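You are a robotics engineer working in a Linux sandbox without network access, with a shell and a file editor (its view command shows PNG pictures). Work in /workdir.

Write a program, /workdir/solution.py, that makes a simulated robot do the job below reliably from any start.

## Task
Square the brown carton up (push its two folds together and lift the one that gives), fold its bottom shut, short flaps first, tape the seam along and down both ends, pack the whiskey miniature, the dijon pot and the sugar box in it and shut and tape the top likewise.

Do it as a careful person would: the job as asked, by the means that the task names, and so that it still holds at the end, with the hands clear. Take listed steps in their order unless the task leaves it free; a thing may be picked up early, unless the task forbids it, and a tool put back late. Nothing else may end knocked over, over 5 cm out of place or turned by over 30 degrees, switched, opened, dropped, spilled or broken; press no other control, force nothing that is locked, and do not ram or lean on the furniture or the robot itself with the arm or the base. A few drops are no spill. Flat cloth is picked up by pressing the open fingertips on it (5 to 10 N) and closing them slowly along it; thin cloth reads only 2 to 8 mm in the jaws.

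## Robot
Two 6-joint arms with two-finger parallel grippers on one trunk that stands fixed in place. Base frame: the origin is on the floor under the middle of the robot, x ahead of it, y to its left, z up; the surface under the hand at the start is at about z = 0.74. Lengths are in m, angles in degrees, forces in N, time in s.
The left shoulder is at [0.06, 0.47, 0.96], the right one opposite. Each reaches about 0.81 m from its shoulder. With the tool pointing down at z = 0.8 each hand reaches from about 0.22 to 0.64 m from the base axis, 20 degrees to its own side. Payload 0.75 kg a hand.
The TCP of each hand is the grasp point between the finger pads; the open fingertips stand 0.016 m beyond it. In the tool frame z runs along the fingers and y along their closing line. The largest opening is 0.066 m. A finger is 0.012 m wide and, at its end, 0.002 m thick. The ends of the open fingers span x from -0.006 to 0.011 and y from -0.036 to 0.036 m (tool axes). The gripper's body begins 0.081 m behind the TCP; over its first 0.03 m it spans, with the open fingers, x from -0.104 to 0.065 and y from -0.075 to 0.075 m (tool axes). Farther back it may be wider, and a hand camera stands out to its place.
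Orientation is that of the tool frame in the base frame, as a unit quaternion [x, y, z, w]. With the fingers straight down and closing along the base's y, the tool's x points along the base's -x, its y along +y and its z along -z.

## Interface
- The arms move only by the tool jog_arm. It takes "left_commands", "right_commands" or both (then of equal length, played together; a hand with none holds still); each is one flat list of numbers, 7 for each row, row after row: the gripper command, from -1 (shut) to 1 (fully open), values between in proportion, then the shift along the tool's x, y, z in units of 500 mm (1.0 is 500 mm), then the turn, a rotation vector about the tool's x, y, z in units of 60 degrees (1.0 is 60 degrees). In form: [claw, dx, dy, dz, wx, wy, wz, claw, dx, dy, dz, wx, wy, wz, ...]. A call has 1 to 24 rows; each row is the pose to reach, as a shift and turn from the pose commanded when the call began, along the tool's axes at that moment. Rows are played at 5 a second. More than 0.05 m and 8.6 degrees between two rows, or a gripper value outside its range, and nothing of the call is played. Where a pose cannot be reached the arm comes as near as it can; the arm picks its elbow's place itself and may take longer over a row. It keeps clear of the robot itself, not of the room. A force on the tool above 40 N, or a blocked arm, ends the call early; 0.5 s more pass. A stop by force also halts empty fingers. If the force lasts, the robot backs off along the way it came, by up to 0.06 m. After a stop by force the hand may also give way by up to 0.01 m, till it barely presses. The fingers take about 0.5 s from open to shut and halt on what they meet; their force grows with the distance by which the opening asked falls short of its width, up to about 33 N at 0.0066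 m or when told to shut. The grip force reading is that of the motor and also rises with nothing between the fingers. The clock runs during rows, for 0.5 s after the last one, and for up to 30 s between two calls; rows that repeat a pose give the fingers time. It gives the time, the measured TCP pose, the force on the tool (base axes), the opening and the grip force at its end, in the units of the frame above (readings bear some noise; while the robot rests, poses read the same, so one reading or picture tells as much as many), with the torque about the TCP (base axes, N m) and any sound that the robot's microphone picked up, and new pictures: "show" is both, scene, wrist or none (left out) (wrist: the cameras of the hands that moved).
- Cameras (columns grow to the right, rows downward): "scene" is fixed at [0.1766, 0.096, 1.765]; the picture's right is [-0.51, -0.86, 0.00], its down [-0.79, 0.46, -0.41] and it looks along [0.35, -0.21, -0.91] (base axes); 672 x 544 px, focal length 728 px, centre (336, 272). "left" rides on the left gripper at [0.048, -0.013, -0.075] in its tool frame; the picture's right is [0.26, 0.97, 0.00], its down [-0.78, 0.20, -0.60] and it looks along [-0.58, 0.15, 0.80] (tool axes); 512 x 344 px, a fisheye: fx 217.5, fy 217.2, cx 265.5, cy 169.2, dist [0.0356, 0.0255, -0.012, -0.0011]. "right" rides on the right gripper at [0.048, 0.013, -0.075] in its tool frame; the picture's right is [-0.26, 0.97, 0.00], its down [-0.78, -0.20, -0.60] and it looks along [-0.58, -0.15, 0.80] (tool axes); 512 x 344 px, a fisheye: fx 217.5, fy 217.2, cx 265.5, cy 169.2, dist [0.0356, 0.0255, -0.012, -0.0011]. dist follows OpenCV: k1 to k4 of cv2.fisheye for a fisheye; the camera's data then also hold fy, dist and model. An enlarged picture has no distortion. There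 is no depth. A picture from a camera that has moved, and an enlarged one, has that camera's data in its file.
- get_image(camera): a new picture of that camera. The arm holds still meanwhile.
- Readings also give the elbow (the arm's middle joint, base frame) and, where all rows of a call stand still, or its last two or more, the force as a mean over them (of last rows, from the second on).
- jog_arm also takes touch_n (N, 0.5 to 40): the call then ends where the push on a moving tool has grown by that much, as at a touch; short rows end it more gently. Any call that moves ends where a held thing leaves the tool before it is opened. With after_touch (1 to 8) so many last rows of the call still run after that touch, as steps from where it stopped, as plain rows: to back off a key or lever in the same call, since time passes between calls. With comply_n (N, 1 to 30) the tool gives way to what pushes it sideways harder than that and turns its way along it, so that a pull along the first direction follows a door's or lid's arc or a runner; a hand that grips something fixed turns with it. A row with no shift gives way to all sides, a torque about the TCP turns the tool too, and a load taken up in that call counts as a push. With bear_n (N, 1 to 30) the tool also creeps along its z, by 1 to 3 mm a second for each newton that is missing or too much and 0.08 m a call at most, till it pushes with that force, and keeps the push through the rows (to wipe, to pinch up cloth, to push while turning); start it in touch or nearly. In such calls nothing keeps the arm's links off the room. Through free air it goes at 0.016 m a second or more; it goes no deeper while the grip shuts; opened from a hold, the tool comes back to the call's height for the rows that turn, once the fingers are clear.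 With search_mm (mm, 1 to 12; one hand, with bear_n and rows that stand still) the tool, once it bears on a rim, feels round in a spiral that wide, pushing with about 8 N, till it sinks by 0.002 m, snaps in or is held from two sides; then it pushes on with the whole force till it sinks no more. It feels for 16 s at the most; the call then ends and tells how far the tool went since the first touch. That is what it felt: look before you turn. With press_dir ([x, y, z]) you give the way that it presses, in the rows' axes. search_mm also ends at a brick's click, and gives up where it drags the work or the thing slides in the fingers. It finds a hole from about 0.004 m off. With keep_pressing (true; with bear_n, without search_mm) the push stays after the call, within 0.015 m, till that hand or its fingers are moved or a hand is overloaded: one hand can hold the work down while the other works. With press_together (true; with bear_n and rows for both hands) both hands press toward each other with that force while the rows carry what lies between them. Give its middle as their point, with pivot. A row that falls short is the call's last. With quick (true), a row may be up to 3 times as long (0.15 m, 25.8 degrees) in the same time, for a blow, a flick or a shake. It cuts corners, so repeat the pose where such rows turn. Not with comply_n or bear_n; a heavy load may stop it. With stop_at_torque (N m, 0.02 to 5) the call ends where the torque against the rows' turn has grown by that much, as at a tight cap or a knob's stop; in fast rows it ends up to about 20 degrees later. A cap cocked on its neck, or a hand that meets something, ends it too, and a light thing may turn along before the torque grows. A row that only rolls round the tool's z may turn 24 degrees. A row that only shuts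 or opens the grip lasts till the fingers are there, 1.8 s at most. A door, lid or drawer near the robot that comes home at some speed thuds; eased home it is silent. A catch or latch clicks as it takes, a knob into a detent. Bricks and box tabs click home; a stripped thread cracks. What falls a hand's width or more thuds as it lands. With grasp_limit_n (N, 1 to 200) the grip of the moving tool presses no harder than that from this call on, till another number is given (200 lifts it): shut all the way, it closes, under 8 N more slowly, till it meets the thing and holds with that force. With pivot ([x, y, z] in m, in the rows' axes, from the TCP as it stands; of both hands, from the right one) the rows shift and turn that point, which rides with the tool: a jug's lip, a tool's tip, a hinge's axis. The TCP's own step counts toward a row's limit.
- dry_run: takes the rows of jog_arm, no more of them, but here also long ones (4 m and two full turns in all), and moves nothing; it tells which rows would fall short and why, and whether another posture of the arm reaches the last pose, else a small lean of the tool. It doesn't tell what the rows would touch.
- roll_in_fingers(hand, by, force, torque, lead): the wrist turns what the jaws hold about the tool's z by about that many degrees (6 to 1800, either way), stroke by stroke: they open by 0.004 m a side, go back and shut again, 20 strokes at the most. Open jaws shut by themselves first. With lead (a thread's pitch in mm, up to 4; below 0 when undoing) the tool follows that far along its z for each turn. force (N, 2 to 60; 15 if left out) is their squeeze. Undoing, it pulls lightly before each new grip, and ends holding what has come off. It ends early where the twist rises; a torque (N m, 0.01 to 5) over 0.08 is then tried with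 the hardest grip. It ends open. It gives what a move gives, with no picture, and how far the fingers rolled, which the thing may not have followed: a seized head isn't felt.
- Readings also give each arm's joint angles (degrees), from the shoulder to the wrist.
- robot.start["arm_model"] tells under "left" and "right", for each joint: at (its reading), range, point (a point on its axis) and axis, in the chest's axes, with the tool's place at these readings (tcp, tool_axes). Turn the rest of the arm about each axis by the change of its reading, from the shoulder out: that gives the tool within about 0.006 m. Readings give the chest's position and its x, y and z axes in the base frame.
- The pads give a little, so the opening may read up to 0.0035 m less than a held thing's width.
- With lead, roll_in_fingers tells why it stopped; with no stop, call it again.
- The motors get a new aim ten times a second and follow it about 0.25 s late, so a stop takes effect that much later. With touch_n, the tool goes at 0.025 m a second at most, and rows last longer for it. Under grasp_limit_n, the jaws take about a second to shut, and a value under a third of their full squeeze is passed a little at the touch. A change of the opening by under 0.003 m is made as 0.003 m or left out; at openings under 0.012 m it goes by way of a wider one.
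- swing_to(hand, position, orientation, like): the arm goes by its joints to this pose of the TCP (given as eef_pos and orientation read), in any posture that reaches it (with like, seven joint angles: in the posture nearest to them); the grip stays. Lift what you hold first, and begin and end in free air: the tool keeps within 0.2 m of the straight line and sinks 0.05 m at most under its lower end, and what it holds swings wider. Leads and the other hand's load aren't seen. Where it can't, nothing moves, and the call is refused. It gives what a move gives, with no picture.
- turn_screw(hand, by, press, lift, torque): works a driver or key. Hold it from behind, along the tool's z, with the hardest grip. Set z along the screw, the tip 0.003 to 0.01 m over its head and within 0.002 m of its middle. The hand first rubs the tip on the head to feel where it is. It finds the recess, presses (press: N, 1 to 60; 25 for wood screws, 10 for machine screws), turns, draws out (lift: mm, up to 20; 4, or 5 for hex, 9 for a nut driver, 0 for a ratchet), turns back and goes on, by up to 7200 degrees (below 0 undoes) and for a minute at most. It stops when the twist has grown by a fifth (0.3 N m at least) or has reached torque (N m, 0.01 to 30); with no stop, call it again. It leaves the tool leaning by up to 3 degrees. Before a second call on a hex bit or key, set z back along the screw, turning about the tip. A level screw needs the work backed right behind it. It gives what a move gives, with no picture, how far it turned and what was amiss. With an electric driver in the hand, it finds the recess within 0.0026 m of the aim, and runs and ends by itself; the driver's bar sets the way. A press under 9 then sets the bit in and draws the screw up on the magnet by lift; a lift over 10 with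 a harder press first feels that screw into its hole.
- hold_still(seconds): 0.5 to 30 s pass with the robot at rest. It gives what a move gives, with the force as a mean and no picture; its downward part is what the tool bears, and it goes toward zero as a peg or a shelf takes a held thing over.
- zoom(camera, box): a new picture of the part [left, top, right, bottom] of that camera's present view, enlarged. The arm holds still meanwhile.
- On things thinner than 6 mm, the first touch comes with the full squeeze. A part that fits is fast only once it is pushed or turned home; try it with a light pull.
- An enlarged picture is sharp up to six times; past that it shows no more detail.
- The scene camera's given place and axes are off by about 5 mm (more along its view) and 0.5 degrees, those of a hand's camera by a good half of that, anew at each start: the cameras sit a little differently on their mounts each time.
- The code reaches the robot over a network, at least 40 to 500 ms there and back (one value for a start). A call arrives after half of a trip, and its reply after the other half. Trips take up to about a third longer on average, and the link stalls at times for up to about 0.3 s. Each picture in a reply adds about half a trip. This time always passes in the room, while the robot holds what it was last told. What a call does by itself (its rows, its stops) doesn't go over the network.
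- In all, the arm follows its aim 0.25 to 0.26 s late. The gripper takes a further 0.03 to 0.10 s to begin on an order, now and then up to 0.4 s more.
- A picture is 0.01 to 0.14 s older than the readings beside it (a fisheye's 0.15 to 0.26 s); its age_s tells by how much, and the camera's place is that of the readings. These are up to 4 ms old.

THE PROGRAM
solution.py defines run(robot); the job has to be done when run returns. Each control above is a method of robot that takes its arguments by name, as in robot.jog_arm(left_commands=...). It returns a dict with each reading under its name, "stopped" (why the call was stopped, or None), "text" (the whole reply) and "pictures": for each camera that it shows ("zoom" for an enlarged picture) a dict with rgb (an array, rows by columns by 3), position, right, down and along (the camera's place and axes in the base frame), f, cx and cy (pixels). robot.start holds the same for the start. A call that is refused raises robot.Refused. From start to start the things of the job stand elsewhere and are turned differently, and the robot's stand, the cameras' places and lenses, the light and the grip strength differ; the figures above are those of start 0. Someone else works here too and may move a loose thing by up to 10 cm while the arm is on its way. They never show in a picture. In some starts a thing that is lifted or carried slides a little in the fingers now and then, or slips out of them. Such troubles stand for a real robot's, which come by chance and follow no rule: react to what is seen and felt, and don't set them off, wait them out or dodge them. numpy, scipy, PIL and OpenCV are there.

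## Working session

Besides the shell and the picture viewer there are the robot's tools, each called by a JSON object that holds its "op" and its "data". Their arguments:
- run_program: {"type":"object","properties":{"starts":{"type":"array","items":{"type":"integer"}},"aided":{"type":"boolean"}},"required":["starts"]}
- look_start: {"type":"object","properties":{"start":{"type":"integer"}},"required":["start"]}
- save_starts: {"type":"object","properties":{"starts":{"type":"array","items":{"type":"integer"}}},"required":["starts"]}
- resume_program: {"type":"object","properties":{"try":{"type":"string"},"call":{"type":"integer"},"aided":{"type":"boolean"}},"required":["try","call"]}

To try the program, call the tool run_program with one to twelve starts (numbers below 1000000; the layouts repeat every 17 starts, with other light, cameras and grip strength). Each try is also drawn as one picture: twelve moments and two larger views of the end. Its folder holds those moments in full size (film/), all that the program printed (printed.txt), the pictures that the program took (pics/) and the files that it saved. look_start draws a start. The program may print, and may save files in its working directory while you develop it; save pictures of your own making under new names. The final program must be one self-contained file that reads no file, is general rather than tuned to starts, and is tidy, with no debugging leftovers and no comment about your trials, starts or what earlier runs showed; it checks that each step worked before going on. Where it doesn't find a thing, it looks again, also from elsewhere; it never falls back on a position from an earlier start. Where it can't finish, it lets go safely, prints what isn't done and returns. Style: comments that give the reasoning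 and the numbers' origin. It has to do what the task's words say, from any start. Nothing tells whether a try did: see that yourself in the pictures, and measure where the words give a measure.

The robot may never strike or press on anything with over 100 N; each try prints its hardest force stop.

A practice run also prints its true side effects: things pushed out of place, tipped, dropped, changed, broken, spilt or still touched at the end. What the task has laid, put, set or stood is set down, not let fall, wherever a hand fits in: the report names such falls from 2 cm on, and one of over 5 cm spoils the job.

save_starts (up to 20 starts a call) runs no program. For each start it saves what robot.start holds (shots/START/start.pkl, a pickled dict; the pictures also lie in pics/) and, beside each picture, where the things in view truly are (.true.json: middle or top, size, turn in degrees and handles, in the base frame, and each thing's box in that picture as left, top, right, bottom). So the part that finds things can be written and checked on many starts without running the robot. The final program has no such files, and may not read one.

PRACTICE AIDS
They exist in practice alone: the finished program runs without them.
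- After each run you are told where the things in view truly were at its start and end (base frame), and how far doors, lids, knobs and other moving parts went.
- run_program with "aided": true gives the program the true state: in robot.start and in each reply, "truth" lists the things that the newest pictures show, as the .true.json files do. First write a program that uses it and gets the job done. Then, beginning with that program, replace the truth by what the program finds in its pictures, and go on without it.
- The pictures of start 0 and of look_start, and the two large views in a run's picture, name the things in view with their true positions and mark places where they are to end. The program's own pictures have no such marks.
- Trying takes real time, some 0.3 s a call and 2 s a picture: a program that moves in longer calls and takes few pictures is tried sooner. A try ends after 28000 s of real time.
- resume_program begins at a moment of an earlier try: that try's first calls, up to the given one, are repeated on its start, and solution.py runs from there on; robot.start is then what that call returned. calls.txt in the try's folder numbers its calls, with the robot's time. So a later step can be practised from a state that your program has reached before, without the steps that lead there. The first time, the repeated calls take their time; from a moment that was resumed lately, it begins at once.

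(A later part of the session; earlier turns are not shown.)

```bash
cd /workdir && cat src/c_fit.py src/d_things.py src/e_find.py
```

```text
# ---------------------------------------------------------------------------
# Fitting wire models to the edges in a picture
# ---------------------------------------------------------------------------

class Edges:
    """How far each pixel is from an edge, for each of twelve edge directions."""

    BINS = 12

    def __init__(self, pic, mask=None):
        rgb = pic['rgb'].astype(np.float32)
        # Logarithms make a step count the same in sun and shade.
        img = np.log(rgb + 20)
        self.rows, self.cols = rgb.shape[:2]
        near = True if mask is None else cv2.dilate(mask.astype(np.uint8), np.ones((7, 7), np.uint8)) > 0
        v, u = np.mgrid[-10:11, -10:11].astype(np.float32)
        strength = []
        for i in range(self.BINS):
            c, s = cos(180 * i / self.BINS), sin(180 * i / self.BINS)
            across, along = u * c + v * s, v * c - u * s
            # A long, narrow derivative: straight edges add up, grain and corrugation do not.
            kernel = across * np.exp(-across**2 / 2.4 - along**2 / 28)
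            step = cv2.filter2D(img, -1, kernel / np.abs(kernel).sum() * 2)
            strength.append(np.sqrt((step**2).mean(2)))
        strongest = np.max(strength, 0)
        self.dist = np.empty((2, self.BINS, self.rows, self.cols), np.float32)
        for i, g in enumerate(strength):
            c, s = cos(180 * i / self.BINS), sin(180 * i / self.BINS)
            ridge = near & (g > 0.8 * strongest)
            for sign in (1, -1):
                move = np.float32([[1, 0, sign * c], [0, 1, sign * s]])
                ridge &= g >= cv2.warpAffine(g, move, (self.cols, self.rows))
            for k, least in enumerate((0.05, 0.14)):  # faint and clear steps in brightness
                free = (~(ridge & (g > least))).astype(np.uint8)
                self.dist[k, i] = cv2.distanceTransform(free, cv2.DIST_L2, 3)

    def support(self, pixels, tangents, blur):
        """0 to 1 for each point: does an edge of its direction pass within about blur pixels?"""
        normal = np.degrees(np.arctan2(tangents[:, 0], -tangents[:, 1]))
        i = np.round(normal * self.BINS / 180).astype(int) % self.BINS
        u = np.clip(np.round(pixels[..., 0]), 0, self.cols - 1).astype(int)
        v = np.clip(np.round(pixels[..., 1]), 0, self.rows - 1).astype(int)
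        d = np.minimum(self.dist[:, i, v, u], 200)
        return np.exp(-0.5 * (d / blur)**2).mean(0)


def wire(edges, model, x):
    """Pixels and directions of the model points that can be seen, and which these are."""
    pic, points, tangents, seen = model(x, True)
    pixels = project(pic, points)
    seen = seen & in_view(pic, pixels)
    return pixels[seen], (project(pic, points + 0.001 * tangents) - pixels)[seen], seen


def match(edges, model, x, blur=1.6):
    """The share of the model's outline that lies on edges."""
    pixels, tangents, _ = wire(edges, model, x)
    return float(edges.support(pixels, tangents, blur).mean()) if len(pixels) >= 8 else 0.0


def slopes(model, x, spread, seen):
    """How the seen points' pixels move as each free number grows by its spread."""
    def pixels(y):
        pic, points, _, _ = model(y, False)
        return project(pic, points[seen])

    here = pixels(x)
    return np.array([(pixels(x + 0.05 * spread * (np.arange(len(x)) == j)) - here) / 0.05
                     for j in np.flatnonzero(spread)])


def doubt(edges, model, x, spread):
    """Covariance of a fit, from the points that lie on edges.

    Neighbours on an edge err together, so each counts as good to 2.5 pixels only.
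    """
    pixels, tangents, seen = wire(edges, model, x)
    across = tangents[:, ::-1] * [1, -1] / np.maximum(np.linalg.norm(tangents, axis=1), 1e-9)[:, None]
    J = (slopes(model, x, spread, seen) * across).sum(2) * edges.support(pixels, tangents, 1.6) / 2.5
    free = np.flatnonzero(spread)
    cov = np.zeros((len(x), len(x)))
    cov[np.ix_(free, free)] = np.linalg.inv(J @ J.T + 0.04 * np.eye(len(J))) * np.outer(spread[free], spread[free])
    return cov


def fit(edges, model, start, spread, blur=10.0, tries=2):
    """The model's numbers that lay its outline best on the edges, and the match.

    model(x, hide) gives the camera, points on its edges, their directions and
    which are seen. The search draws many candidates about the estimate, keeps
    the best and narrows down, while the edges count from ever nearer.
    """
    start, spread = np.asarray(start, float), np.asarray(spread, float)
    free = np.flatnonzero(spread)
    random = np.random.default_rng(0)
    best = (-1.0, 0.0, start)
    for attempt in range(tries):
        mean, cov = np.zeros(len(free)), np.eye(len(free))
        x = start.copy()
        for step, width in enumerate(np.geomspace(blur / (1 + attempt), 1.2, 18)):
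            pixels, tangents, seen = wire(edges, model, x)
            if len(pixels) < 8:
                break
            draws = random.multivariate_normal(np.zeros(len(free)), cov, 1200 if step < 3 else 400)
            draws[0] = 0
            places = pixels + np.tensordot(draws, slopes(model, x, spread, seen), 1)
            score = edges.support(places, tangents, width).mean(1) - 0.004 * ((mean + draws)**2).sum(1)
            elite = draws[np.argsort(-score)[:30]]
            mean = mean + elite.mean(0)
            cov = 0.6 * np.atleast_2d(np.cov(elite.T)) + 0.4 * cov
            x[free] = start[free] + mean * spread[free]
        quality = match(edges, model, x)
        best = max(best, (quality - 0.004 * mean @ mean, quality, x), key=lambda b: b[0])
    return best[2], best[1]


# ---------------------------------------------------------------------------
# The carton. Its frame lies in the middle of the four walls, x along the long
# walls, z toward the end that is being worked on.
# ---------------------------------------------------------------------------

CARD = 0.0035                 # thickness
LONG, SHORT = 0.1018, 0.0718  # from the middle to the middle of the end and side walls
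HINGE_LONG, HINGE_SHORT = 0.0505, 0.0465  # from the middle to the flaps' creases
FLAP = 0.071
FOLD = 0.17                   # from the middle of the flat carton to either fold
SIDE_OF = {'far': X, 'near': -X, 'left': Y, 'right': -Y}


def panels(skew, upper, lower):
    """Walls and flaps as (middle, hinge direction, direction away from it, half sizes, skipped edges).

    upper and lower hold the flaps' angles in the order of SIDE_OF: 0 is in line
    with the wall, 90 is shut.
    """
    across = np.array([sin(skew), cos(skew), 0])
    out = []
    for i, side in enumerate(SIDE_OF.values()):
        if i < 2:
            middle, u, half, hinge = side * LONG, across, 0.07, HINGE_SHORT
        else:
            middle, u, half, hinge = side[1] * SHORT * across, X, 0.1, HINGE_LONG
        normal = np.cross(u, Z)
        normal *= np.sign(normal @ side)
        # A crease shows as an edge only once it is well bent.
        out.append((middle, u, Z, half, hinge, (abs(lower[i]) < 25, abs(upper[i]) < 25)))
        for end, angle in ((Z, upper[i]), (-Z, lower[i])):
            v = cos(angle) * end - sin(angle) * normal
            out.append((middle + hinge * end + v * FLAP / 2, u, v, half - 0.003, FLAP / 2, (True, False)))
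    return out


def flat_panels():
    """The same for the flat carton: x along its creases, y toward the left fold, z up from the board."""
    out = []
    for y, z, half, hinge in ((0.10, 0.008, 0.07, HINGE_SHORT), (-0.07, 0.011, 0.1, HINGE_LONG),
                              (0.07, 0.002, 0.1, HINGE_LONG), (-0.10, 0.004, 0.07, HINGE_SHORT)):
        # The short walls slope from the lower layer to the upper one.
        middle, u = np.array([0, y, z]), rot(X, -2 * (half < 0.1)) @ Y
        out.append((middle, u, X, half, hinge, (True, True)))
        out += [(middle + end * (hinge + FLAP / 2), u, end, half - 0.003, FLAP / 2, (True, False)) for end in (X, -X)]
    return out


def _panel_samples():
    """Points on the rim of a unit panel: (u, v, face), the edge's direction and its outward normal."""
    rows = []
    for face in (-1, 1):
        for s in (-1, 1):
            rows += [(t, s, face, 1, 0, 0, s) for t in np.linspace(-0.92, 0.92, 14)]
            rows += [(s, t, face, 0, 1, s, 0) for t in np.linspace(-0.85, 0.85, 7)]
    return np.array(rows, float)


RIM = _panel_samples()


def carton_wire(T, plates, eye=None):
    """Points on the carton's edges, their directions and, given an eye, which it can see."""
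    middle, u, v, hu, hv, skip = (np.array(column) for column in zip(*plates))
    n = np.cross(u, v)
    axes = np.stack([u, v, n], 1)
    size = np.stack([hu, hv, np.full(len(hu), CARD / 2)], 1)
    points = middle[:, None] + (RIM[None, :, :3] * size[:, None]) @ axes
    tangents = RIM[:, 3:5] @ axes[:, :2]
    seen = None
    if eye is not None:
        eye = put(inv(T), eye)
        sight = eye - points
        face = (sight * n[:, None]).sum(2) * RIM[:, 2] > 0
        rim = (sight * (RIM[:, 5:7] @ axes[:, :2])).sum(2) > 0
        seen = (face | rim) & ~(skip[:, :1] & (RIM[:, 6] < 0)) & ~(skip[:, 1:] & (RIM[:, 6] > 0))
        for k in range(len(plates)):
            p, e = (points - middle[k]) @ axes[k].T, axes[k] @ (eye - middle[k])
            t = p[..., 2] / np.where(np.abs(p[..., 2] - e[2]) < 1e-9, 1e-9, p[..., 2] - e[2])
            hit = p + t[..., None] * (e - p)
            hidden = (t > 0) & (t < 1) & (np.abs(hit[..., 0]) < hu[k] + 0.002) & (np.abs(hit[..., 1]) < hv[k] + 0.002)
            hidden[k] = False
            seen &= ~hidden
        seen = seen.ravel()
    return put(T, points.reshape(-1, 3)), tangents.reshape(-1, 3) @ T[:3, :3].T, seen


# ---------------------------------------------------------------------------
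# The other things, as upright cylinders (middle, radius, half height) and
# blocks (middle, half sizes), with sizes taken from their pictures
# ---------------------------------------------------------------------------

TABLE, BOARD = 0.74, 0.752  # heights of their tops
BOARD_HALF = (0.185, 0.42)

# mark and grip: how far over its middle the coloured part is, and where the fingers take it
Good = namedtuple('Good', 'colour mark grip size parts')
GOODS = {
    'whiskey miniature': Good('amber', 0.005, 0.005, (0.04, 0.04, 0.08),
                              [((0, 0, -0.013), 0.0195, 0.026), ((0, 0, 0.034), 0.0095, 0.006)]),
    'dijon pot': Good('green', 0.028, 0.018, (0.052, 0.052, 0.066),
                      [((0, 0, -0.006), 0.025, 0.026), ((0, 0, 0.027), 0.0258, 0.006)]),
    'sugar box': Good('red', 0.0, 0.02, (0.056, 0.04, 0.078), [((0, 0, 0), (0.028, 0.02, 0.039))]),
}

# The tape gun as it lies: origin in the roller's middle, x from the handle toward it, z up.
HUB = np.array([-0.1045, 0.06, 0.0])
HANDLE = np.array([-0.23, 0.033, 0.0])
GUN = [(HUB, 0.054, 0.024), (HUB, 0.0375, 0.025), ((0, 0, 0), 0.011, 0.026), (HANDLE, (0.061, 0.0105, 0.015))]
GUN_HALF_WIDTH = 0.029


def solid_wire(T, parts, eye, hide):
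    """Like carton_wire, for a thing made of cylinders and blocks."""
    eye = put(inv(T), eye)
    points, tangents = [], []
    for middle, *size in parts:
        if len(size) == 2:
            radius, half = size
            a = np.arange(0, 360, 360 / int(12 + 900 * radius))
            ring = np.column_stack([cos(a), sin(a), 0 * a])
            for end in (-half, half):
                points.append(middle + radius * ring + end * Z)
                tangents.append(np.cross(Z, ring))
            # Its flanks are outlined where the line of sight grazes them.
            toward = (eye - middle) * [1, 1, 0]
            if norm(toward) > 0:
                graze = np.degrees(np.arccos(min(1.0, radius / norm(toward))))
                heights = np.outer(np.linspace(-0.9, 0.9, int(2 + 300 * half)) * half, Z)
                for turn in (graze, -graze):
                    points.append(middle + rot(Z, turn) @ unit(toward) * radius + heights)
                    tangents.append(np.tile(Z, (len(heights), 1)))
        else:
            half = np.array(size[0])
            for k in range(3):
                run = np.outer(np.linspace(-0.9, 0.9, int(2 + 300 * half[k])), np.eye(3)[k])
                for corner in ((0, 1, 1), (0, 1, -1), (0, -1, 1), (0, -1, -1)):
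                    points.append(middle + (run + np.roll(corner, k)) * half)
                    tangents.append(np.tile(np.eye(3)[k], (len(run), 1)))
    points, tangents, seen = np.vstack(points), np.vstack(tangents), None
    if hide:
        sight = (eye - points) / np.linalg.norm(eye - points, axis=1)[:, None]
        probes = points + np.geomspace(0.002, 0.09, 12)[:, None, None] * sight
        # Edges that point at the eye are too short in the picture to count.
        seen = np.abs((sight * tangents).sum(1)) < 0.93
        for middle, *size in parts:
            d = np.abs(probes - middle) + 0.0003
            if len(size) == 2:
                seen &= ~((np.hypot(d[..., 0], d[..., 1]) < size[0]) & (d[..., 2] < size[1])).any(0)
            else:
                seen &= ~(d < size[0]).all(2).any(0)
    return put(T, points), tangents @ T[:3, :3].T, seen


# ---------------------------------------------------------------------------
# Finding things in a picture
# ---------------------------------------------------------------------------

def colours(pic):
    """Masks by colour. The measures are log(red/green) and log(green/blue), which shade leaves alone."""
    log = np.log(cv2.blur(pic['rgb'], (3, 3)).astype(np.float32) + 8)
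    u, v, bright = log[..., 0] - log[..., 1], log[..., 1] - log[..., 2], log[..., 1]
    grey = (np.abs(u) < 0.22) & (np.abs(v) < 0.22) & (bright > 4.3)
    # Each camera has its own cast; what is nearly grey shows it.
    if grey.mean() > 0.02:
        u, v = u - np.median(u[grey]), v - np.median(v[grey])
    lit = log.max(2) > 3.7
    return {'grey': (np.abs(u) < 0.09) & (np.abs(v) < 0.12) & (bright > 4.3),
            'brown': (u > 0.03) & (u < 0.6) & (v > 0.12) & lit,  # card, tape and, alas, wood
            'red': (u > 0.5) & (u - v > 0.25) & lit,
            'green': (u < -0.04) & (v > 0.17) & lit,
            'amber': (v > 0.85) & (u > 0.25) & lit}


def find_rectangle(pic, height, half, inside, outside, turns):
    """The level rectangle whose rim best parts two colours, and the share of the rim that does."""
    cell, band = 0.005, 0.025
    x, y = np.mgrid[0:1:cell, -1:0.8:cell]
    pixels = project(pic, np.dstack([x, y, np.full_like(x, height)])).astype(np.float32)
    masks = colours(pic)
    top_view = cv2.remap(masks[inside].astype(np.float32) - masks[outside], pixels, None, cv2.INTER_LINEAR)
    n = int((np.hypot(*half) + band) / cell) + 1
    dx, dy = np.mgrid[-n:n + 1, -n:n + 1] * cell
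    best = (-1.0, None)
    for turn in turns:
        beyond = np.maximum(np.abs(dx * cos(turn) + dy * sin(turn)) - half[0],
                            np.abs(dy * cos(turn) - dx * sin(turn)) - half[1])
        rim = (-np.sign(beyond) * (np.abs(beyond) < band)).astype(np.float32)
        score = cv2.filter2D(top_view, -1, rim / np.abs(rim).sum(), borderType=cv2.BORDER_CONSTANT)
        k = score.argmax()
        best = max(best, (score.flat[k], pose([x.flat[k], y.flat[k], height], rot(Z, turn))), key=lambda b: b[0])
    return best[1], best[0]


def blobs(pic, colour, height, least):
    """Patches of a colour, largest first, as (pixel, area in m2 if it lay at that height)."""
    mask = cv2.morphologyEx(colours(pic)[colour].astype(np.uint8), cv2.MORPH_CLOSE, np.ones((5, 5), np.uint8))
    _, _, stats, middles = cv2.connectedComponentsWithStats(mask)
    found = []
    for pixel, count in zip(middles[1:], stats[1:, cv2.CC_STAT_AREA]):
        area = count * (norm(on_plane(pic, pixel, height) - pic['position']) / pic['f'])**2
        if count > 12 and area > least:
            found.append((pixel, area))
    return sorted(found, key=lambda f: -f[1])


def fit_solid(pic, edges, parts, T, spread, tries=1):
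    """Refine a thing's pose; spread is for shifts along and turns about the base's axes."""
    def placed(x):
        return twist(x, T[:3, 3]) @ T

    def model(x, hide):
        return (pic, *solid_wire(placed(x), parts, pic['position'], hide))

    blur = max(3.0, 0.7 * spread[0] * pic['f'] / norm(T[:3, 3] - pic['position']))
    x, quality = fit(edges, model, np.zeros(6), spread, blur, tries)
    return placed(x), quality


def past_rim(board, p):
    """How far a place lies outside the board; below zero on it."""
    return (np.abs(put(inv(board), p))[:2] - BOARD_HALF).max()


def fit_good(pic, edges, good, pixel, board):
    """The pose, standing or lying, that best explains a patch of a good's colour, and how well."""
    sizes = np.array(good.size)
    square = sizes[0] != sizes[1]
    rests = [rot(Z, a) for a in (range(0, 180, 30) if square else [0])]
    rests += [rot(Z, a) @ rot(X, 90) for a in range(0, 180 if square else 360, 30)]
    rests += [rot(Z, a) @ rot(Y, 90) for a in (range(0, 180, 30) if square else [])]
    mask = colours(pic)[good.colour]
    best = (-1.0, None, 0.0)
    for R in rests:
        standing, half = R[2, 2] > 0.9, np.abs(R[2]) @ sizes / 2
        mark = good.mark * R[:, 2] + (0.6 * half * Z if square else 0)
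        past = past_rim(board, on_plane(pic, pixel, BOARD + half + mark[2]) - mark)
        floor = np.interp(past, [-0.008, 0.012], [BOARD, TABLE])
        start = pose(on_plane(pic, pixel, floor + half + mark[2]) - mark, R)
        lean = 8 if -0.005 < past < 0.035 else 0.5  # it may lean on the board's rim
        T, quality = fit_solid(pic, edges, good.parts, start,
                               [0.009, 0.009, 0.003, lean, lean, 0 if standing and not square else 15])
        # The outline has to enclose the colour; and things mostly stand.
        outline = project(pic, solid_wire(T, good.parts, pic['position'], False)[0])
        inner = cv2.fillConvexPoly(np.zeros(mask.shape, np.uint8), cv2.convexHull(outline.astype(np.int32)), 1)
        around = cv2.dilate(inner, np.ones((21, 21), np.uint8))
        quality *= (mask & (inner > 0)).sum() / max(1, (mask & (around > 0)).sum())
        best = max(best, (quality + 0.05 * standing, T, quality), key=lambda b: b[0])
    return best[1], best[2]


def find_gun(pic):
    """The lying tape gun by its red hub and red handle: its pose and the match, or None."""
    height = BOARD + GUN_HALF_WIDTH
    reds = blobs(pic, 'red', height + 0.02, 0.0008)[:4]
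    edges, best = Edges(pic), None
    for hub, area in reds:
        for handle, _ in reds:
            a, b = on_plane(pic, hub, height + 0.025), on_plane(pic, handle, height + 0.008)
            if 0.003 < area < 0.007 and 0.08 < norm(a - b) < 0.16:
                R = rot(Z, heading(a - b) - heading(HUB - HANDLE))
                start = pose([*(a - R @ HUB)[:2], height], R)
                found = fit_solid(pic, edges, GUN, start, [0.007, 0.007, 0.002, 0.5, 0.5, 4], tries=2)
                best = found if best is None or found[1] > best[1] else best
    return best
```

```bash
cd /workdir && cat src/f_sight.py src/g_bench.py src/h_goods.py
```

```text
class Sight:
    """Where the carton is, and how far off the cameras and the arms' readings are.

    The readings of the joints are off by constant angles and each camera sits a
    little askew. Every picture of the carton tells something about all of
    these, so they are estimated together in one Kalman filter.
    """

    SLOTS = {'scene': 6, 'left': 12, 'right': 24}  # after the carton's six; a hand has mount, then joints
    # The outline of the open fingertips, as the left camera sees it on the plane of their ends (tool x, y).
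    FINGERS = [[(0.001, -0.0545), (0.007, -0.0383), (0.007, -0.0336), (-0.0025, -0.0335), (-0.02, -0.0397)],
               [(0.003, 0.0545), (0.0073, 0.0368), (0.007, 0.033), (-0.0025, 0.0333), (-0.02, 0.045)]]

    def __init__(self, rig):
        self.rig = rig
        self.arms = {arm.name: arm for arm in rig.arms}
        self.mount = {camera: np.eye(4) for camera in self.SLOTS}
        self.eye = np.array(rig.robot.start['pictures']['scene']['position'])
        self.carton = np.eye(4)
        # The spreads follow the robot's description, with room for its worse cases.
        hand = [0.003] * 3 + [0.35] * 3 + [1.2, 0.7, 0.8, 3.5, 2.5, 2.5]
        self.cov = np.diag(np.square([0] * 6 + [0.007] * 3 + [0.6] * 3 + hand + hand))

    def expect(self, T, shift_by, turn_by):
        """The carton has been moved to about T, give or take these along and about the base's axes."""
        self.carton = T
        self.cov[:6], self.cov[:, :6] = 0, 0
        self.cov[:6, :6] = np.diag(np.square([*shift_by, *turn_by]))

    def picture(self, camera, box=None):
        """A new picture, with the camera put where it truly is."""
        if box is None:
            pic = self.rig.call('get_image', camera=camera)['pictures'][camera]
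        else:
            pic = self.rig.call('zoom', camera=camera, box=[float(v) for v in box])['pictures']['zoom']
        pic = {**pic, **{key: np.array(pic[key]) for key in ('position', 'right', 'down', 'along')}}
        arm = self.arms.get(camera)
        return self.corrected({'camera': camera, 'raw': pic, **({'q': arm.q, 'reading': arm.reading} if arm else {})})

    def corrected(self, pic):
        T, arm = self.mount[pic['camera']], self.arms.get(pic['camera'])
        if arm:
            pic = {**pic, 'chain': arm.chain(pic['q'] + arm.offset)}
            T = pic['chain'][0] @ T @ inv(pic['reading'])
        return {**pic, **moved(pic['raw'], T)}

    def effects(self, pic):
        """How each unknown shifts and turns the carton as this picture shows it."""
        tool, *joints = pic.get('chain', (np.eye(4), [], []))
        axes = tool[:3, :3].T
        hinges = [(axis, pic['position']) for axis in axes] + list(zip(*joints))
        columns = [[*axis, 0, 0, 0] for axis in axes]
        columns += [[*np.radians(np.cross(axis, self.carton[:3, 3] - point)), *axis] for axis, point in hinges]
        H = np.eye(6, len(self.cov))
        first = self.SLOTS[pic['camera']]
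        H[:, first:first + len(columns)] = -np.transpose(columns)
        return H

    def learn_mount(self, pic):
        """The open fingertips are in every picture of a hand's camera and show how it sits."""
        arm, first = self.arms[pic['camera']], self.SLOTS[pic['camera']]
        lines = [(np.array([*a, FINGERTIP]), np.array([*b, FINGERTIP]))
                 for outline in np.multiply(self.FINGERS, [1, arm.out[1]]) for a, b in zip(outline, outline[1:])]
        along = [(a + t * (b - a), unit(b - a)) for a, b in lines for t in np.linspace(0.15, 0.85, 8)]
        points, tangents = np.transpose(along, (1, 0, 2))
        pic = self.corrected(pic)
        in_tool = moved(pic, inv(pic['chain'][0]))

        def model(x, _):
            return moved(in_tool, twist(x, CAMERA)), points, tangents, np.ones(len(points), bool)

        edges, spread = Edges(pic), np.array([0.003] * 3 + [0.05] * 3)
        x, quality = fit(edges, model, np.zeros(6), spread, 10)
        if quality > 0.7:
            # A turn of the camera looks like a shift at the fingertips; the filter sorts them out.
            H = np.zeros((3, len(self.cov)))
            H[:, first:first + 6] = np.hstack([np.eye(3), np.radians(np.cross(np.eye(3), FINGERTIP * Z - CAMERA)).T])
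            noise = doubt(edges, model, x, spread)[:3, :3] + 0.0005**2 * np.eye(3)
            self.absorb(lambda: (x[:3], H), noise, rounds=1)

    def learn(self, pic, plates, shape=(), spread=(), least=0.45):
        """Fit the carton in a picture and take in the result.

        plates(shape) gives its panels; the shape is fitted along, within its
        spread. False if the picture does not show the carton as expected.
        """
        pic = self.corrected(pic)
        if pic['camera'] in self.arms:
            # The offsets change a little with the posture, so older pictures count for less.
            joints = self.SLOTS[pic['camera']] + 6 + np.arange(6)
            self.cov[joints, joints] += 0.06**2
        H = self.effects(pic)
        floor = np.diag(np.square([0.001] * 3 + [0.3] * 3))  # what is left after a full calibration
        expected = H @ self.cov @ H.T + floor
        root = np.linalg.cholesky(expected)

        def shown(x):
            return twist(root @ x[:6], self.carton[:3, 3]) @ self.carton

        def model(x, hide):
            return (pic, *carton_wire(shown(x), plates(x[6:]), pic['position'] if hide else None))

        edges = Edges(pic, colours(pic)['brown'])
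        spread = np.array([1.2] * 6 + list(spread))
        scale = pic['f'] / norm(self.carton[:3, 3] - pic['position'])
        blur = np.clip(1.2 * scale * np.sqrt(np.trace(expected[:3, :3])), 6, 30)
        x, self.quality = fit(edges, model, [0] * 6 + list(shape), spread, blur, tries=4 if blur > 20 else 2)
        cov = doubt(edges, model, x, spread)
        seen, noise = root @ x[:6], root @ cov[:6, :6] @ root.T + floor
        # 35 is far out for the chi-square of six numbers.
        if self.quality < least or seen @ np.linalg.solve(expected + noise, seen) > 35:
            return False
        from_camera = inv(camera_pose(pic)) @ shown(x)

        def measure():
            now = self.corrected(pic)
            T = camera_pose(now) @ from_camera
            misfit = [*(T[:3, 3] - self.carton[:3, 3]), *rotvec(T[:3, :3] @ self.carton[:3, :3].T)]
            return np.array(misfit), self.effects(now)

        self.absorb(measure, noise)
        return True

    def agreement(self, views, T, plates):
        """How much of such a carton's outline lies on edges, less how much does not; views are (picture, edges)."""
        total = 0.0
        for pic, edges in views:
            pixels, tangents, _ = wire(edges, lambda *_: (pic, *carton_wire(T, plates, pic['position'])), None)
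            total += (edges.support(pixels, tangents, 2.5) - 0.45).sum()
        return total

    def search(self, pic, plates):
        """Look for the carton within 0.12 m of where it should be, at any slant."""
        edges, best = Edges(pic, colours(pic)['brown']), (-1.0, self.carton)
        steps = np.mgrid[-0.12:0.121:0.004, -0.12:0.121:0.004, :1].reshape(3, -1).T
        for turn in range(-44, 45, 4):
            T = about(self.carton, self.carton[:3, 3], Z, turn)
            points, tangents, seen = carton_wire(T, plates, pic['position'])
            points, tangents = points[seen][::2], tangents[seen][::2]
            score = edges.support(project(pic, points + steps[:, None]),
                                  project(pic, points + 0.001 * tangents) - project(pic, points), 2.5).mean(1)
            best = max(best, (score.max(), shift(T, steps[score.argmax()])), key=lambda b: b[0])
        return best[1]

    def absorb(self, measure, noise, rounds=3):
        """A Kalman update; it is repeated since a wrist can be off by more than a linear step."""
        total = np.zeros(len(self.cov))
        for _ in range(rounds):
            misfit, H = measure()
            gain = self.cov @ H.T @ np.linalg.inv(H @ self.cov @ H.T + noise)
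            step = gain @ (misfit + H @ total) - total
            self.amend(step)
            total += step
        self.cov -= gain @ H @ self.cov
        self.cov = (self.cov + self.cov.T) / 2

    def amend(self, d):
        self.carton = twist(d[:6], self.carton[:3, 3]) @ self.carton
        for camera, i in self.SLOTS.items():
            arm = self.arms.get(camera)
            middle = CAMERA if arm else self.eye
            self.mount[camera] = twist(d[i:i + 6], middle) @ self.mount[camera]
            if arm:
                # The arm stays where it is; only its goal is now known better.
                arm.offset = arm.offset + d[i + 6:i + 12]
                arm.goal_q = arm.goal_q + d[i + 6:i + 12]
                arm.goal = arm.chain(arm.goal_q)[0]


# ---------------------------------------------------------------------------
# The bench: what lies where, and looking after it
# ---------------------------------------------------------------------------

class Bench:
    """The robot with its picture of the board and the carton."""

    # Out of the scene camera's way. The left hand stays in front of its shoulder: a wall is beyond.
    REST = {'left': pose([0.28, 0.45, 1.1], DOWN), 'right': pose([0.25, -0.72, 1.1], rot(Z, -30) @ DOWN)}

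    def __init__(self, robot):
        self.rig = Rig(robot)
        self.left, self.right = self.arms = self.rig.arms
        self.sight = Sight(self.rig)
        self.board = None
        self.flat = True
        self.skew = 0.0
        self.upper, self.lower = dict.fromkeys(SIDE_OF, 0.0), 0.0  # the flaps' angles

    @property
    def carton(self):
        """The carton's pose; the small tilt that it has, or seems to have, is left out."""
        T = self.sight.carton
        return pose(T[:3, 3], rot(Z, heading(T[:3, 0])) @ (np.eye(3) if T[2, 2] > 0.7 else rot(X, 90)))

    def plates(self, shape=None):
        if self.flat:
            return flat_panels()
        skew, *upper = [self.skew, *self.upper.values()] if shape is None else shape
        return panels(skew, upper, [self.lower] * 4)

    def place(self, y, z):
        """The place to work at: in easy reach, on the board, and with room for the gun before the leaflet."""
        bx, by = self.board[:2, 3]
        return np.array([np.clip(0.41, bx - 0.075, bx + 0.02), min(y, by + BOARD_HALF[1] - 0.095), z])

    def station(self, height):
        """The carton's pose for taping, worked out from the arms' geometry.

        Far out it is turned right, so that the right arm is not stretched at the far end;
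        close in it is turned left, so that its forearm does not run out of roll at the near end.
        """
        x = self.place(0, 0)[0]
        y, turn = (np.interp(x, [0.367, 0.427], ends) for ends in ([-0.045, -0.07], [5, -4]))
        return pose(self.place(y, BOARD + height), rot(Z, turn))

    def is_at(self, T):
        distance, angle = apart(self.carton, T)
        return distance < 0.018 and angle < 5

    def rest(self, *arms):
        self.rig.travel({arm: self.REST[arm.name] for arm in arms or self.arms})

    def overviews(self):
        """Pictures of the whole bench: the scene camera's, then the hands' from on high."""
        self.rest()
        yield self.sight.picture('scene')
        for arm, y in ((self.right, -0.25), (self.left, -0.1), (self.right, -0.1)):
            self.rig.travel({arm: arm.viewing(np.array([0.42, y, BOARD]), 0.42 * Z + 0.08 * arm.out)})
            yield self.sight.picture(arm.name)
            self.rest(arm)

    def find_flat(self):
        """Find the board and the flat carton on it afresh."""
        for pic in self.overviews():
            board, on_rim = find_rectangle(pic, BOARD, BOARD_HALF, 'grey', 'brown', range(-6, 7, 2))
            flat, on_edge = find_rectangle(pic, BOARD + 0.008, (HINGE_LONG + FLAP, FOLD), 'brown', 'grey',
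                                           range(-45, 46, 3))
            self.sight.expect(shift(flat, -0.008 * Z), [0.015, 0.015, 0.0007], [0.2, 0.2, 2.5])
            if on_rim > 0.25 and on_edge > 0.35 and self.sight.learn(pic, self.plates):
                self.board = board
                return
        raise Trouble('the flat carton is not to be seen on the board')

    def calibrate(self):
        """Each hand looks at the flat carton in four postures; that tells the errors of its readings."""
        for _ in range(3):
            self.find_flat()
            before, pics = self.sight.carton, []
            for arm in self.arms:
                for side, back, up, spin in ((0.1, 0.05, 0.3, 0), (0.16, -0.03, 0.28, 60),
                                             (0.06, 0.12, 0.27, -45), (0.22, 0.1, 0.3, 20)):
                    view = arm.viewing(before[:3, 3], side * arm.out - back * X + up * Z, -spin * arm.out[1])
                    self.rig.travel({arm: view}, {arm: OPEN}, height=0.9)
                    pics.append(self.sight.picture(arm.name))
                self.rest(arm)
            # A carton that was moved meanwhile would be taken for an error of the arm.
            self.find_flat()
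            if apart(before, self.sight.carton)[0] > 0.012:
                continue
            for pic in pics[::2]:
                self.sight.learn_mount(pic)
            taken = [pic['camera'] for pic in pics if self.sight.learn(pic, self.plates)]
            if min(taken.count(arm.name) for arm in self.arms) >= 2:
                return self.find_flat()
        raise Trouble("the hands' cameras do not agree on where the carton is")

    def expect(self, T, by=0.008, turn=3.0):
        """The carton has been put at about T."""
        self.sight.expect(T, [by, by, 0.0007 if self.flat else 0.002], [0.2, 0.2, turn] if self.flat else [1, 1, turn])

    def glance(self, cameras, swing=8):
        """Take in pictures from where the cameras are; returns those that show the carton as expected."""
        shape, spread = ([], []) if self.flat else ([self.skew, *self.upper.values()], [3] + [swing] * 4)
        pics = [self.sight.picture(camera) for camera in cameras]
        return [pic for pic in pics if self.sight.learn(pic, self.plates, shape, spread)]

    def inspect(self, *arms):
        """Look at the carton from both sides, and measure its place, its skew and its flaps."""
        arms = arms or self.arms
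        for attempt in range(3):
            middle = self.carton[:3, 3] + 0.03 * Z
            self.rig.travel({arm: arm.viewing(middle, 0.16 * arm.out + (0.06 * attempt - 0.05) * X + 0.25 * Z)
                             for arm in arms}, dict.fromkeys(arms, OPEN))
            self.expect(self.sight.carton, 0.008 * (1 + attempt))
            pics = self.glance([arm.name for arm in arms] + ['scene'], swing=12)
            if sum(pic['camera'] != 'scene' for pic in pics) >= (len(arms) if attempt == 0 else 1):
                return self.measure(pics)
            pic = self.sight.picture(arms[0].name)
            if attempt == 0:
                self.rest(*arms)
                pic = self.sight.picture('scene')
            self.expect(self.sight.search(pic, self.plates()))
        raise Trouble('the carton is not to be seen as it should be')

    def measure(self, pics):
        """Try each flap through its whole swing, and the skew, against the pictures."""
        views = [(pic, Edges(pic, colours(pic)['brown'])) for pic in map(self.sight.corrected, pics)]
        if not self.flat:
            shape = [self.skew, *self.upper.values()]
            for i, values in enumerate([self.skew + np.arange(-12, 13)] + [np.arange(-120, 131, 3)] * 4):
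                # Where the pictures tell little, what was expected decides.
                shape[i] = max(values, key=lambda v: self.sight.agreement(
                    views, self.sight.carton, self.plates(shape[:i] + [v] + shape[i + 1:])) - 0.05 * abs(v - shape[i]))
            self.skew, self.upper = shape[0], dict(zip(SIDE_OF, shape[1:]))
        return [pic for pic, _ in views]


# ---------------------------------------------------------------------------
# The goods: the left hand sets them aside, and later packs them
# ---------------------------------------------------------------------------

class Goods:
    # In front of the left shoulder, beyond the hands that turn the carton, and far enough apart for the fingers.
    ASIDE = [(0.31, 0.46), (0.43, 0.46), (0.55, 0.46)]
    LOW = 0.87  # a hand above this height passes over the goods

    def __init__(self, bench):
        self.bench, self.rig, self.sight, self.arm = bench, bench.rig, bench.sight, bench.left
        self.at = {}  # where each was last seen or put

    def spot(self, name, pic, near):
        """The good's pose in a picture, or None; patches of its colour are tried from the nearest on."""
        good, edges = GOODS[name], Edges(pic)
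        patches = [pixel for pixel, _ in blobs(pic, good.colour, BOARD + 0.04, 0.00012)]
        patches.sort(key=lambda pixel: norm(on_plane(pic, pixel, BOARD + 0.04) - near))
        for pixel in patches[:3]:
            if norm(on_plane(pic, pixel, BOARD + 0.04) - near) < 0.4:
                T, quality = fit_good(pic, edges, good, pixel, self.bench.board)
                if quality > 0.5:
                    return T
        return None

    def find(self, name, height=LOW):
        """Look from right above where the good should be; failing that, all over the left of the bench."""
        places = [self.at[name][:3, 3]] if name in self.at else []
        places += [np.array([x, y, BOARD + 0.04]) for y in (0.1, 0.35, -0.1) for x in (0.33, 0.52)]
        for place in places:
            for _ in range(3):
                away = level(place - self.arm.shoulder)
                view = self.arm.viewing(place, (height - 0.64) * Z - 0.05 * away, heading(away))
                self.rig.travel({self.arm: view}, {self.arm: OPEN}, height)
                T = self.spot(name, self.sight.picture('left'), place)
                if T is None:
                    break
                self.at[name] = T
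                if norm((T[:3, 3] - place)[:2]) < 0.04:
                    return T
                place = T[:3, 3]
        raise Trouble(f'the {name} is not to be found')

    def clear(self, T, name, floor):
        """Can the open hand be at T: within reach, off the ground, the wall and the other goods?"""
        fingers = [[x, s * y, z] for s in (1, -1) for x, y, z in ((0, 0.046, -0.01), (0, 0.056, -0.035), (0, 0.066, -0.06))]
        points = put(T, np.vstack([HULL, fingers, [[0, 0, -0.1], [0, 0, -0.15], [0, 0, -0.2]]]))
        beside = [(np.hypot(*(points - P[:3, 3])[:, :2].T) < 0.042) & (points[:, 2] < P[2, 3] + 0.06)
                  for other, P in self.at.items() if other != name]
        return (points[:, 2].min() > floor + 0.003 and points[:, 1].max() < 0.6 and not np.any(beside)
                and self.arm.easy(T) and self.arm.solve(self.hover(T)) is not None)

    @staticmethod
    def hover(T):
        """Where the hand waits with its fingertips just over the good."""
        return shift(T, 0.055 * Z - 0.015 * T[:3, 2])

    def grasps(self, name, tilts):
        """The ways to take a good, as (pose, width). The hand tilts about its closing line only."""
        good, T = GOODS[name], self.at[name]
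        R, middle = T[:3, :3], T[:3, 3]
        square, standing = good.size[0] != good.size[1], R[2, 2] > 0.8
        if square:
            lines = [(s * R[:, k], good.size[k]) for k in (0, 1) for s in (1, -1) if abs(R[2, k]) < 0.5]
        elif standing:
            lines = [(R @ rot(Z, a) @ X, good.size[0]) for a in range(0, 360, 20)]
        else:
            lines = [(s * level(np.cross(R[:, 2], Z)), good.size[0]) for s in (1, -1)]
        up = R[:, 2] if standing else Z
        point = middle + good.grip * up if standing else middle + 0.004 * Z
        floor = middle[2] - np.abs(R[2]) @ good.size / 2
        found = [(pose(point, aim(-up, line) @ rot(Y, tilt)), width) for line, width in lines for tilt in tilts]
        return [(G, width) for G, width in found if self.clear(G, name, max(floor, TABLE))]

    def carry(self, name, G, width, Q, height):
        """Take a good at G and set it down at Q. False if it has moved or slipped and has to be found again."""
        arm, rig, T = self.arm, self.rig, self.at[name]
        rig.travel({arm: self.hover(G)}, {arm: OPEN}, min(height, self.LOW))
        # A last look from close by, since someone may have moved it.
        pic = self.sight.picture('left')
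        now, quality = fit_solid(pic, Edges(pic), GOODS[name].parts, T, [0.004, 0.004, 0.002, 0.5, 0.5, 0.5], tries=2)
        if quality < 0.4:
            return False
        G = shift(G, (now - T)[:3, 3] * [1, 1, 0])
        rig.reach({arm: self.hover(G)})
        if rig.feel({arm: G}, 12) and apart(arm.pose, G)[0] > 0.008:
            rig.go({arm: self.hover(G)})
            return False
        rig.grip({arm: SHUT})
        held = lambda: width - 0.008 < arm.opening < width + 0.005
        if not held():
            rig.grip({arm: OPEN})
            rig.go({arm: self.hover(G)})
            return False
        arm.holding, arm.load = name, (1.0, np.zeros(3))
        try:
            rig.travel({arm: shift(Q, 0.025 * Z)}, height=height)
            if not held():
                raise Slipped(name)
            rig.feel({arm: shift(Q, -0.015 * Z)}, 5)
        except Slipped:
            self.at[name] = pose([*arm.pose[:2, 3], BOARD + 0.04])
            return False
        finally:
            if not held():
                arm.holding, arm.load = None, (0.0, np.zeros(3))
        arm.holding, arm.load = None, (0.0, np.zeros(3))
        rig.grip({arm: min(OPEN, arm.opening + 0.014)})
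        self.at[name] = arm.pose @ inv(G) @ now
        rig.go({arm: arm.above(arm.goal, height)}, step=0.015)
        return True

    def set_aside(self):
        """Stand the goods in a row on the left, the nearest first: the carton needs the room."""
        self.bench.rest()
        pic = self.sight.picture('scene')
        for name in GOODS:
            T = self.spot(name, pic, put(self.bench.board, [0, 0.35, 0.04]))
            self.at[name] = self.find(name) if T is None else T
        order = sorted(GOODS, key=lambda name: norm(self.at[name][:3, 3] - self.arm.shoulder))
        for name, place in zip(order, self.ASIDE):
            self.stand(name, place)

    def stand(self, name, place, height=LOW):
        """Bring a good to a place on the table, upright."""
        good = GOODS[name]
        for _ in range(6):
            T = self.find(name, height)
            standing = T[2, 2] > 0.8
            if standing and norm(T[:2, 3] - place) < 0.03:
                return
            targets = [(0, pose([*place, TABLE + good.size[2] / 2], rot(Z, a))) for a in range(0, 360, 20)]
            if not standing:
                # If it cannot be stood up from where it lies, it is first laid down the right way round.
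                lying = TABLE + np.abs(T[2, :3]) @ good.size / 2
                targets += [(200 + abs(a) / 2, pose([*place, lying], rot(Z, a + 90 - heading(T[:3, 2])) @ T[:3, :3]))
                            for a in range(-60, 61, 20)]
            plans = []
            for G, width in self.grasps(name, range(-50, 51, 10)):
                for cost, target in targets:
                    Q = target @ inv(T) @ G
                    tilts = np.degrees(np.arccos(np.clip([-G[2, 2], -Q[2, 2]], -1, 1)))
                    plans.append((cost + tilts.max() + tilts.sum() / 4 + 1200 * width + 0.1 * apart(G, Q)[1]
                                  + 0.1 * apart(G, self.arm.pose)[1], G, width, Q))
            plan = next((plan for plan in sorted(plans, key=lambda p: p[0]) if self.clear(plan[3], name, TABLE)), None)
            if plan is None:
                raise Trouble(f'the hand cannot get at the {name}')
            self.carry(name, *plan[1:], height)
        raise Trouble(f'the {name} could not be stood aside')
```

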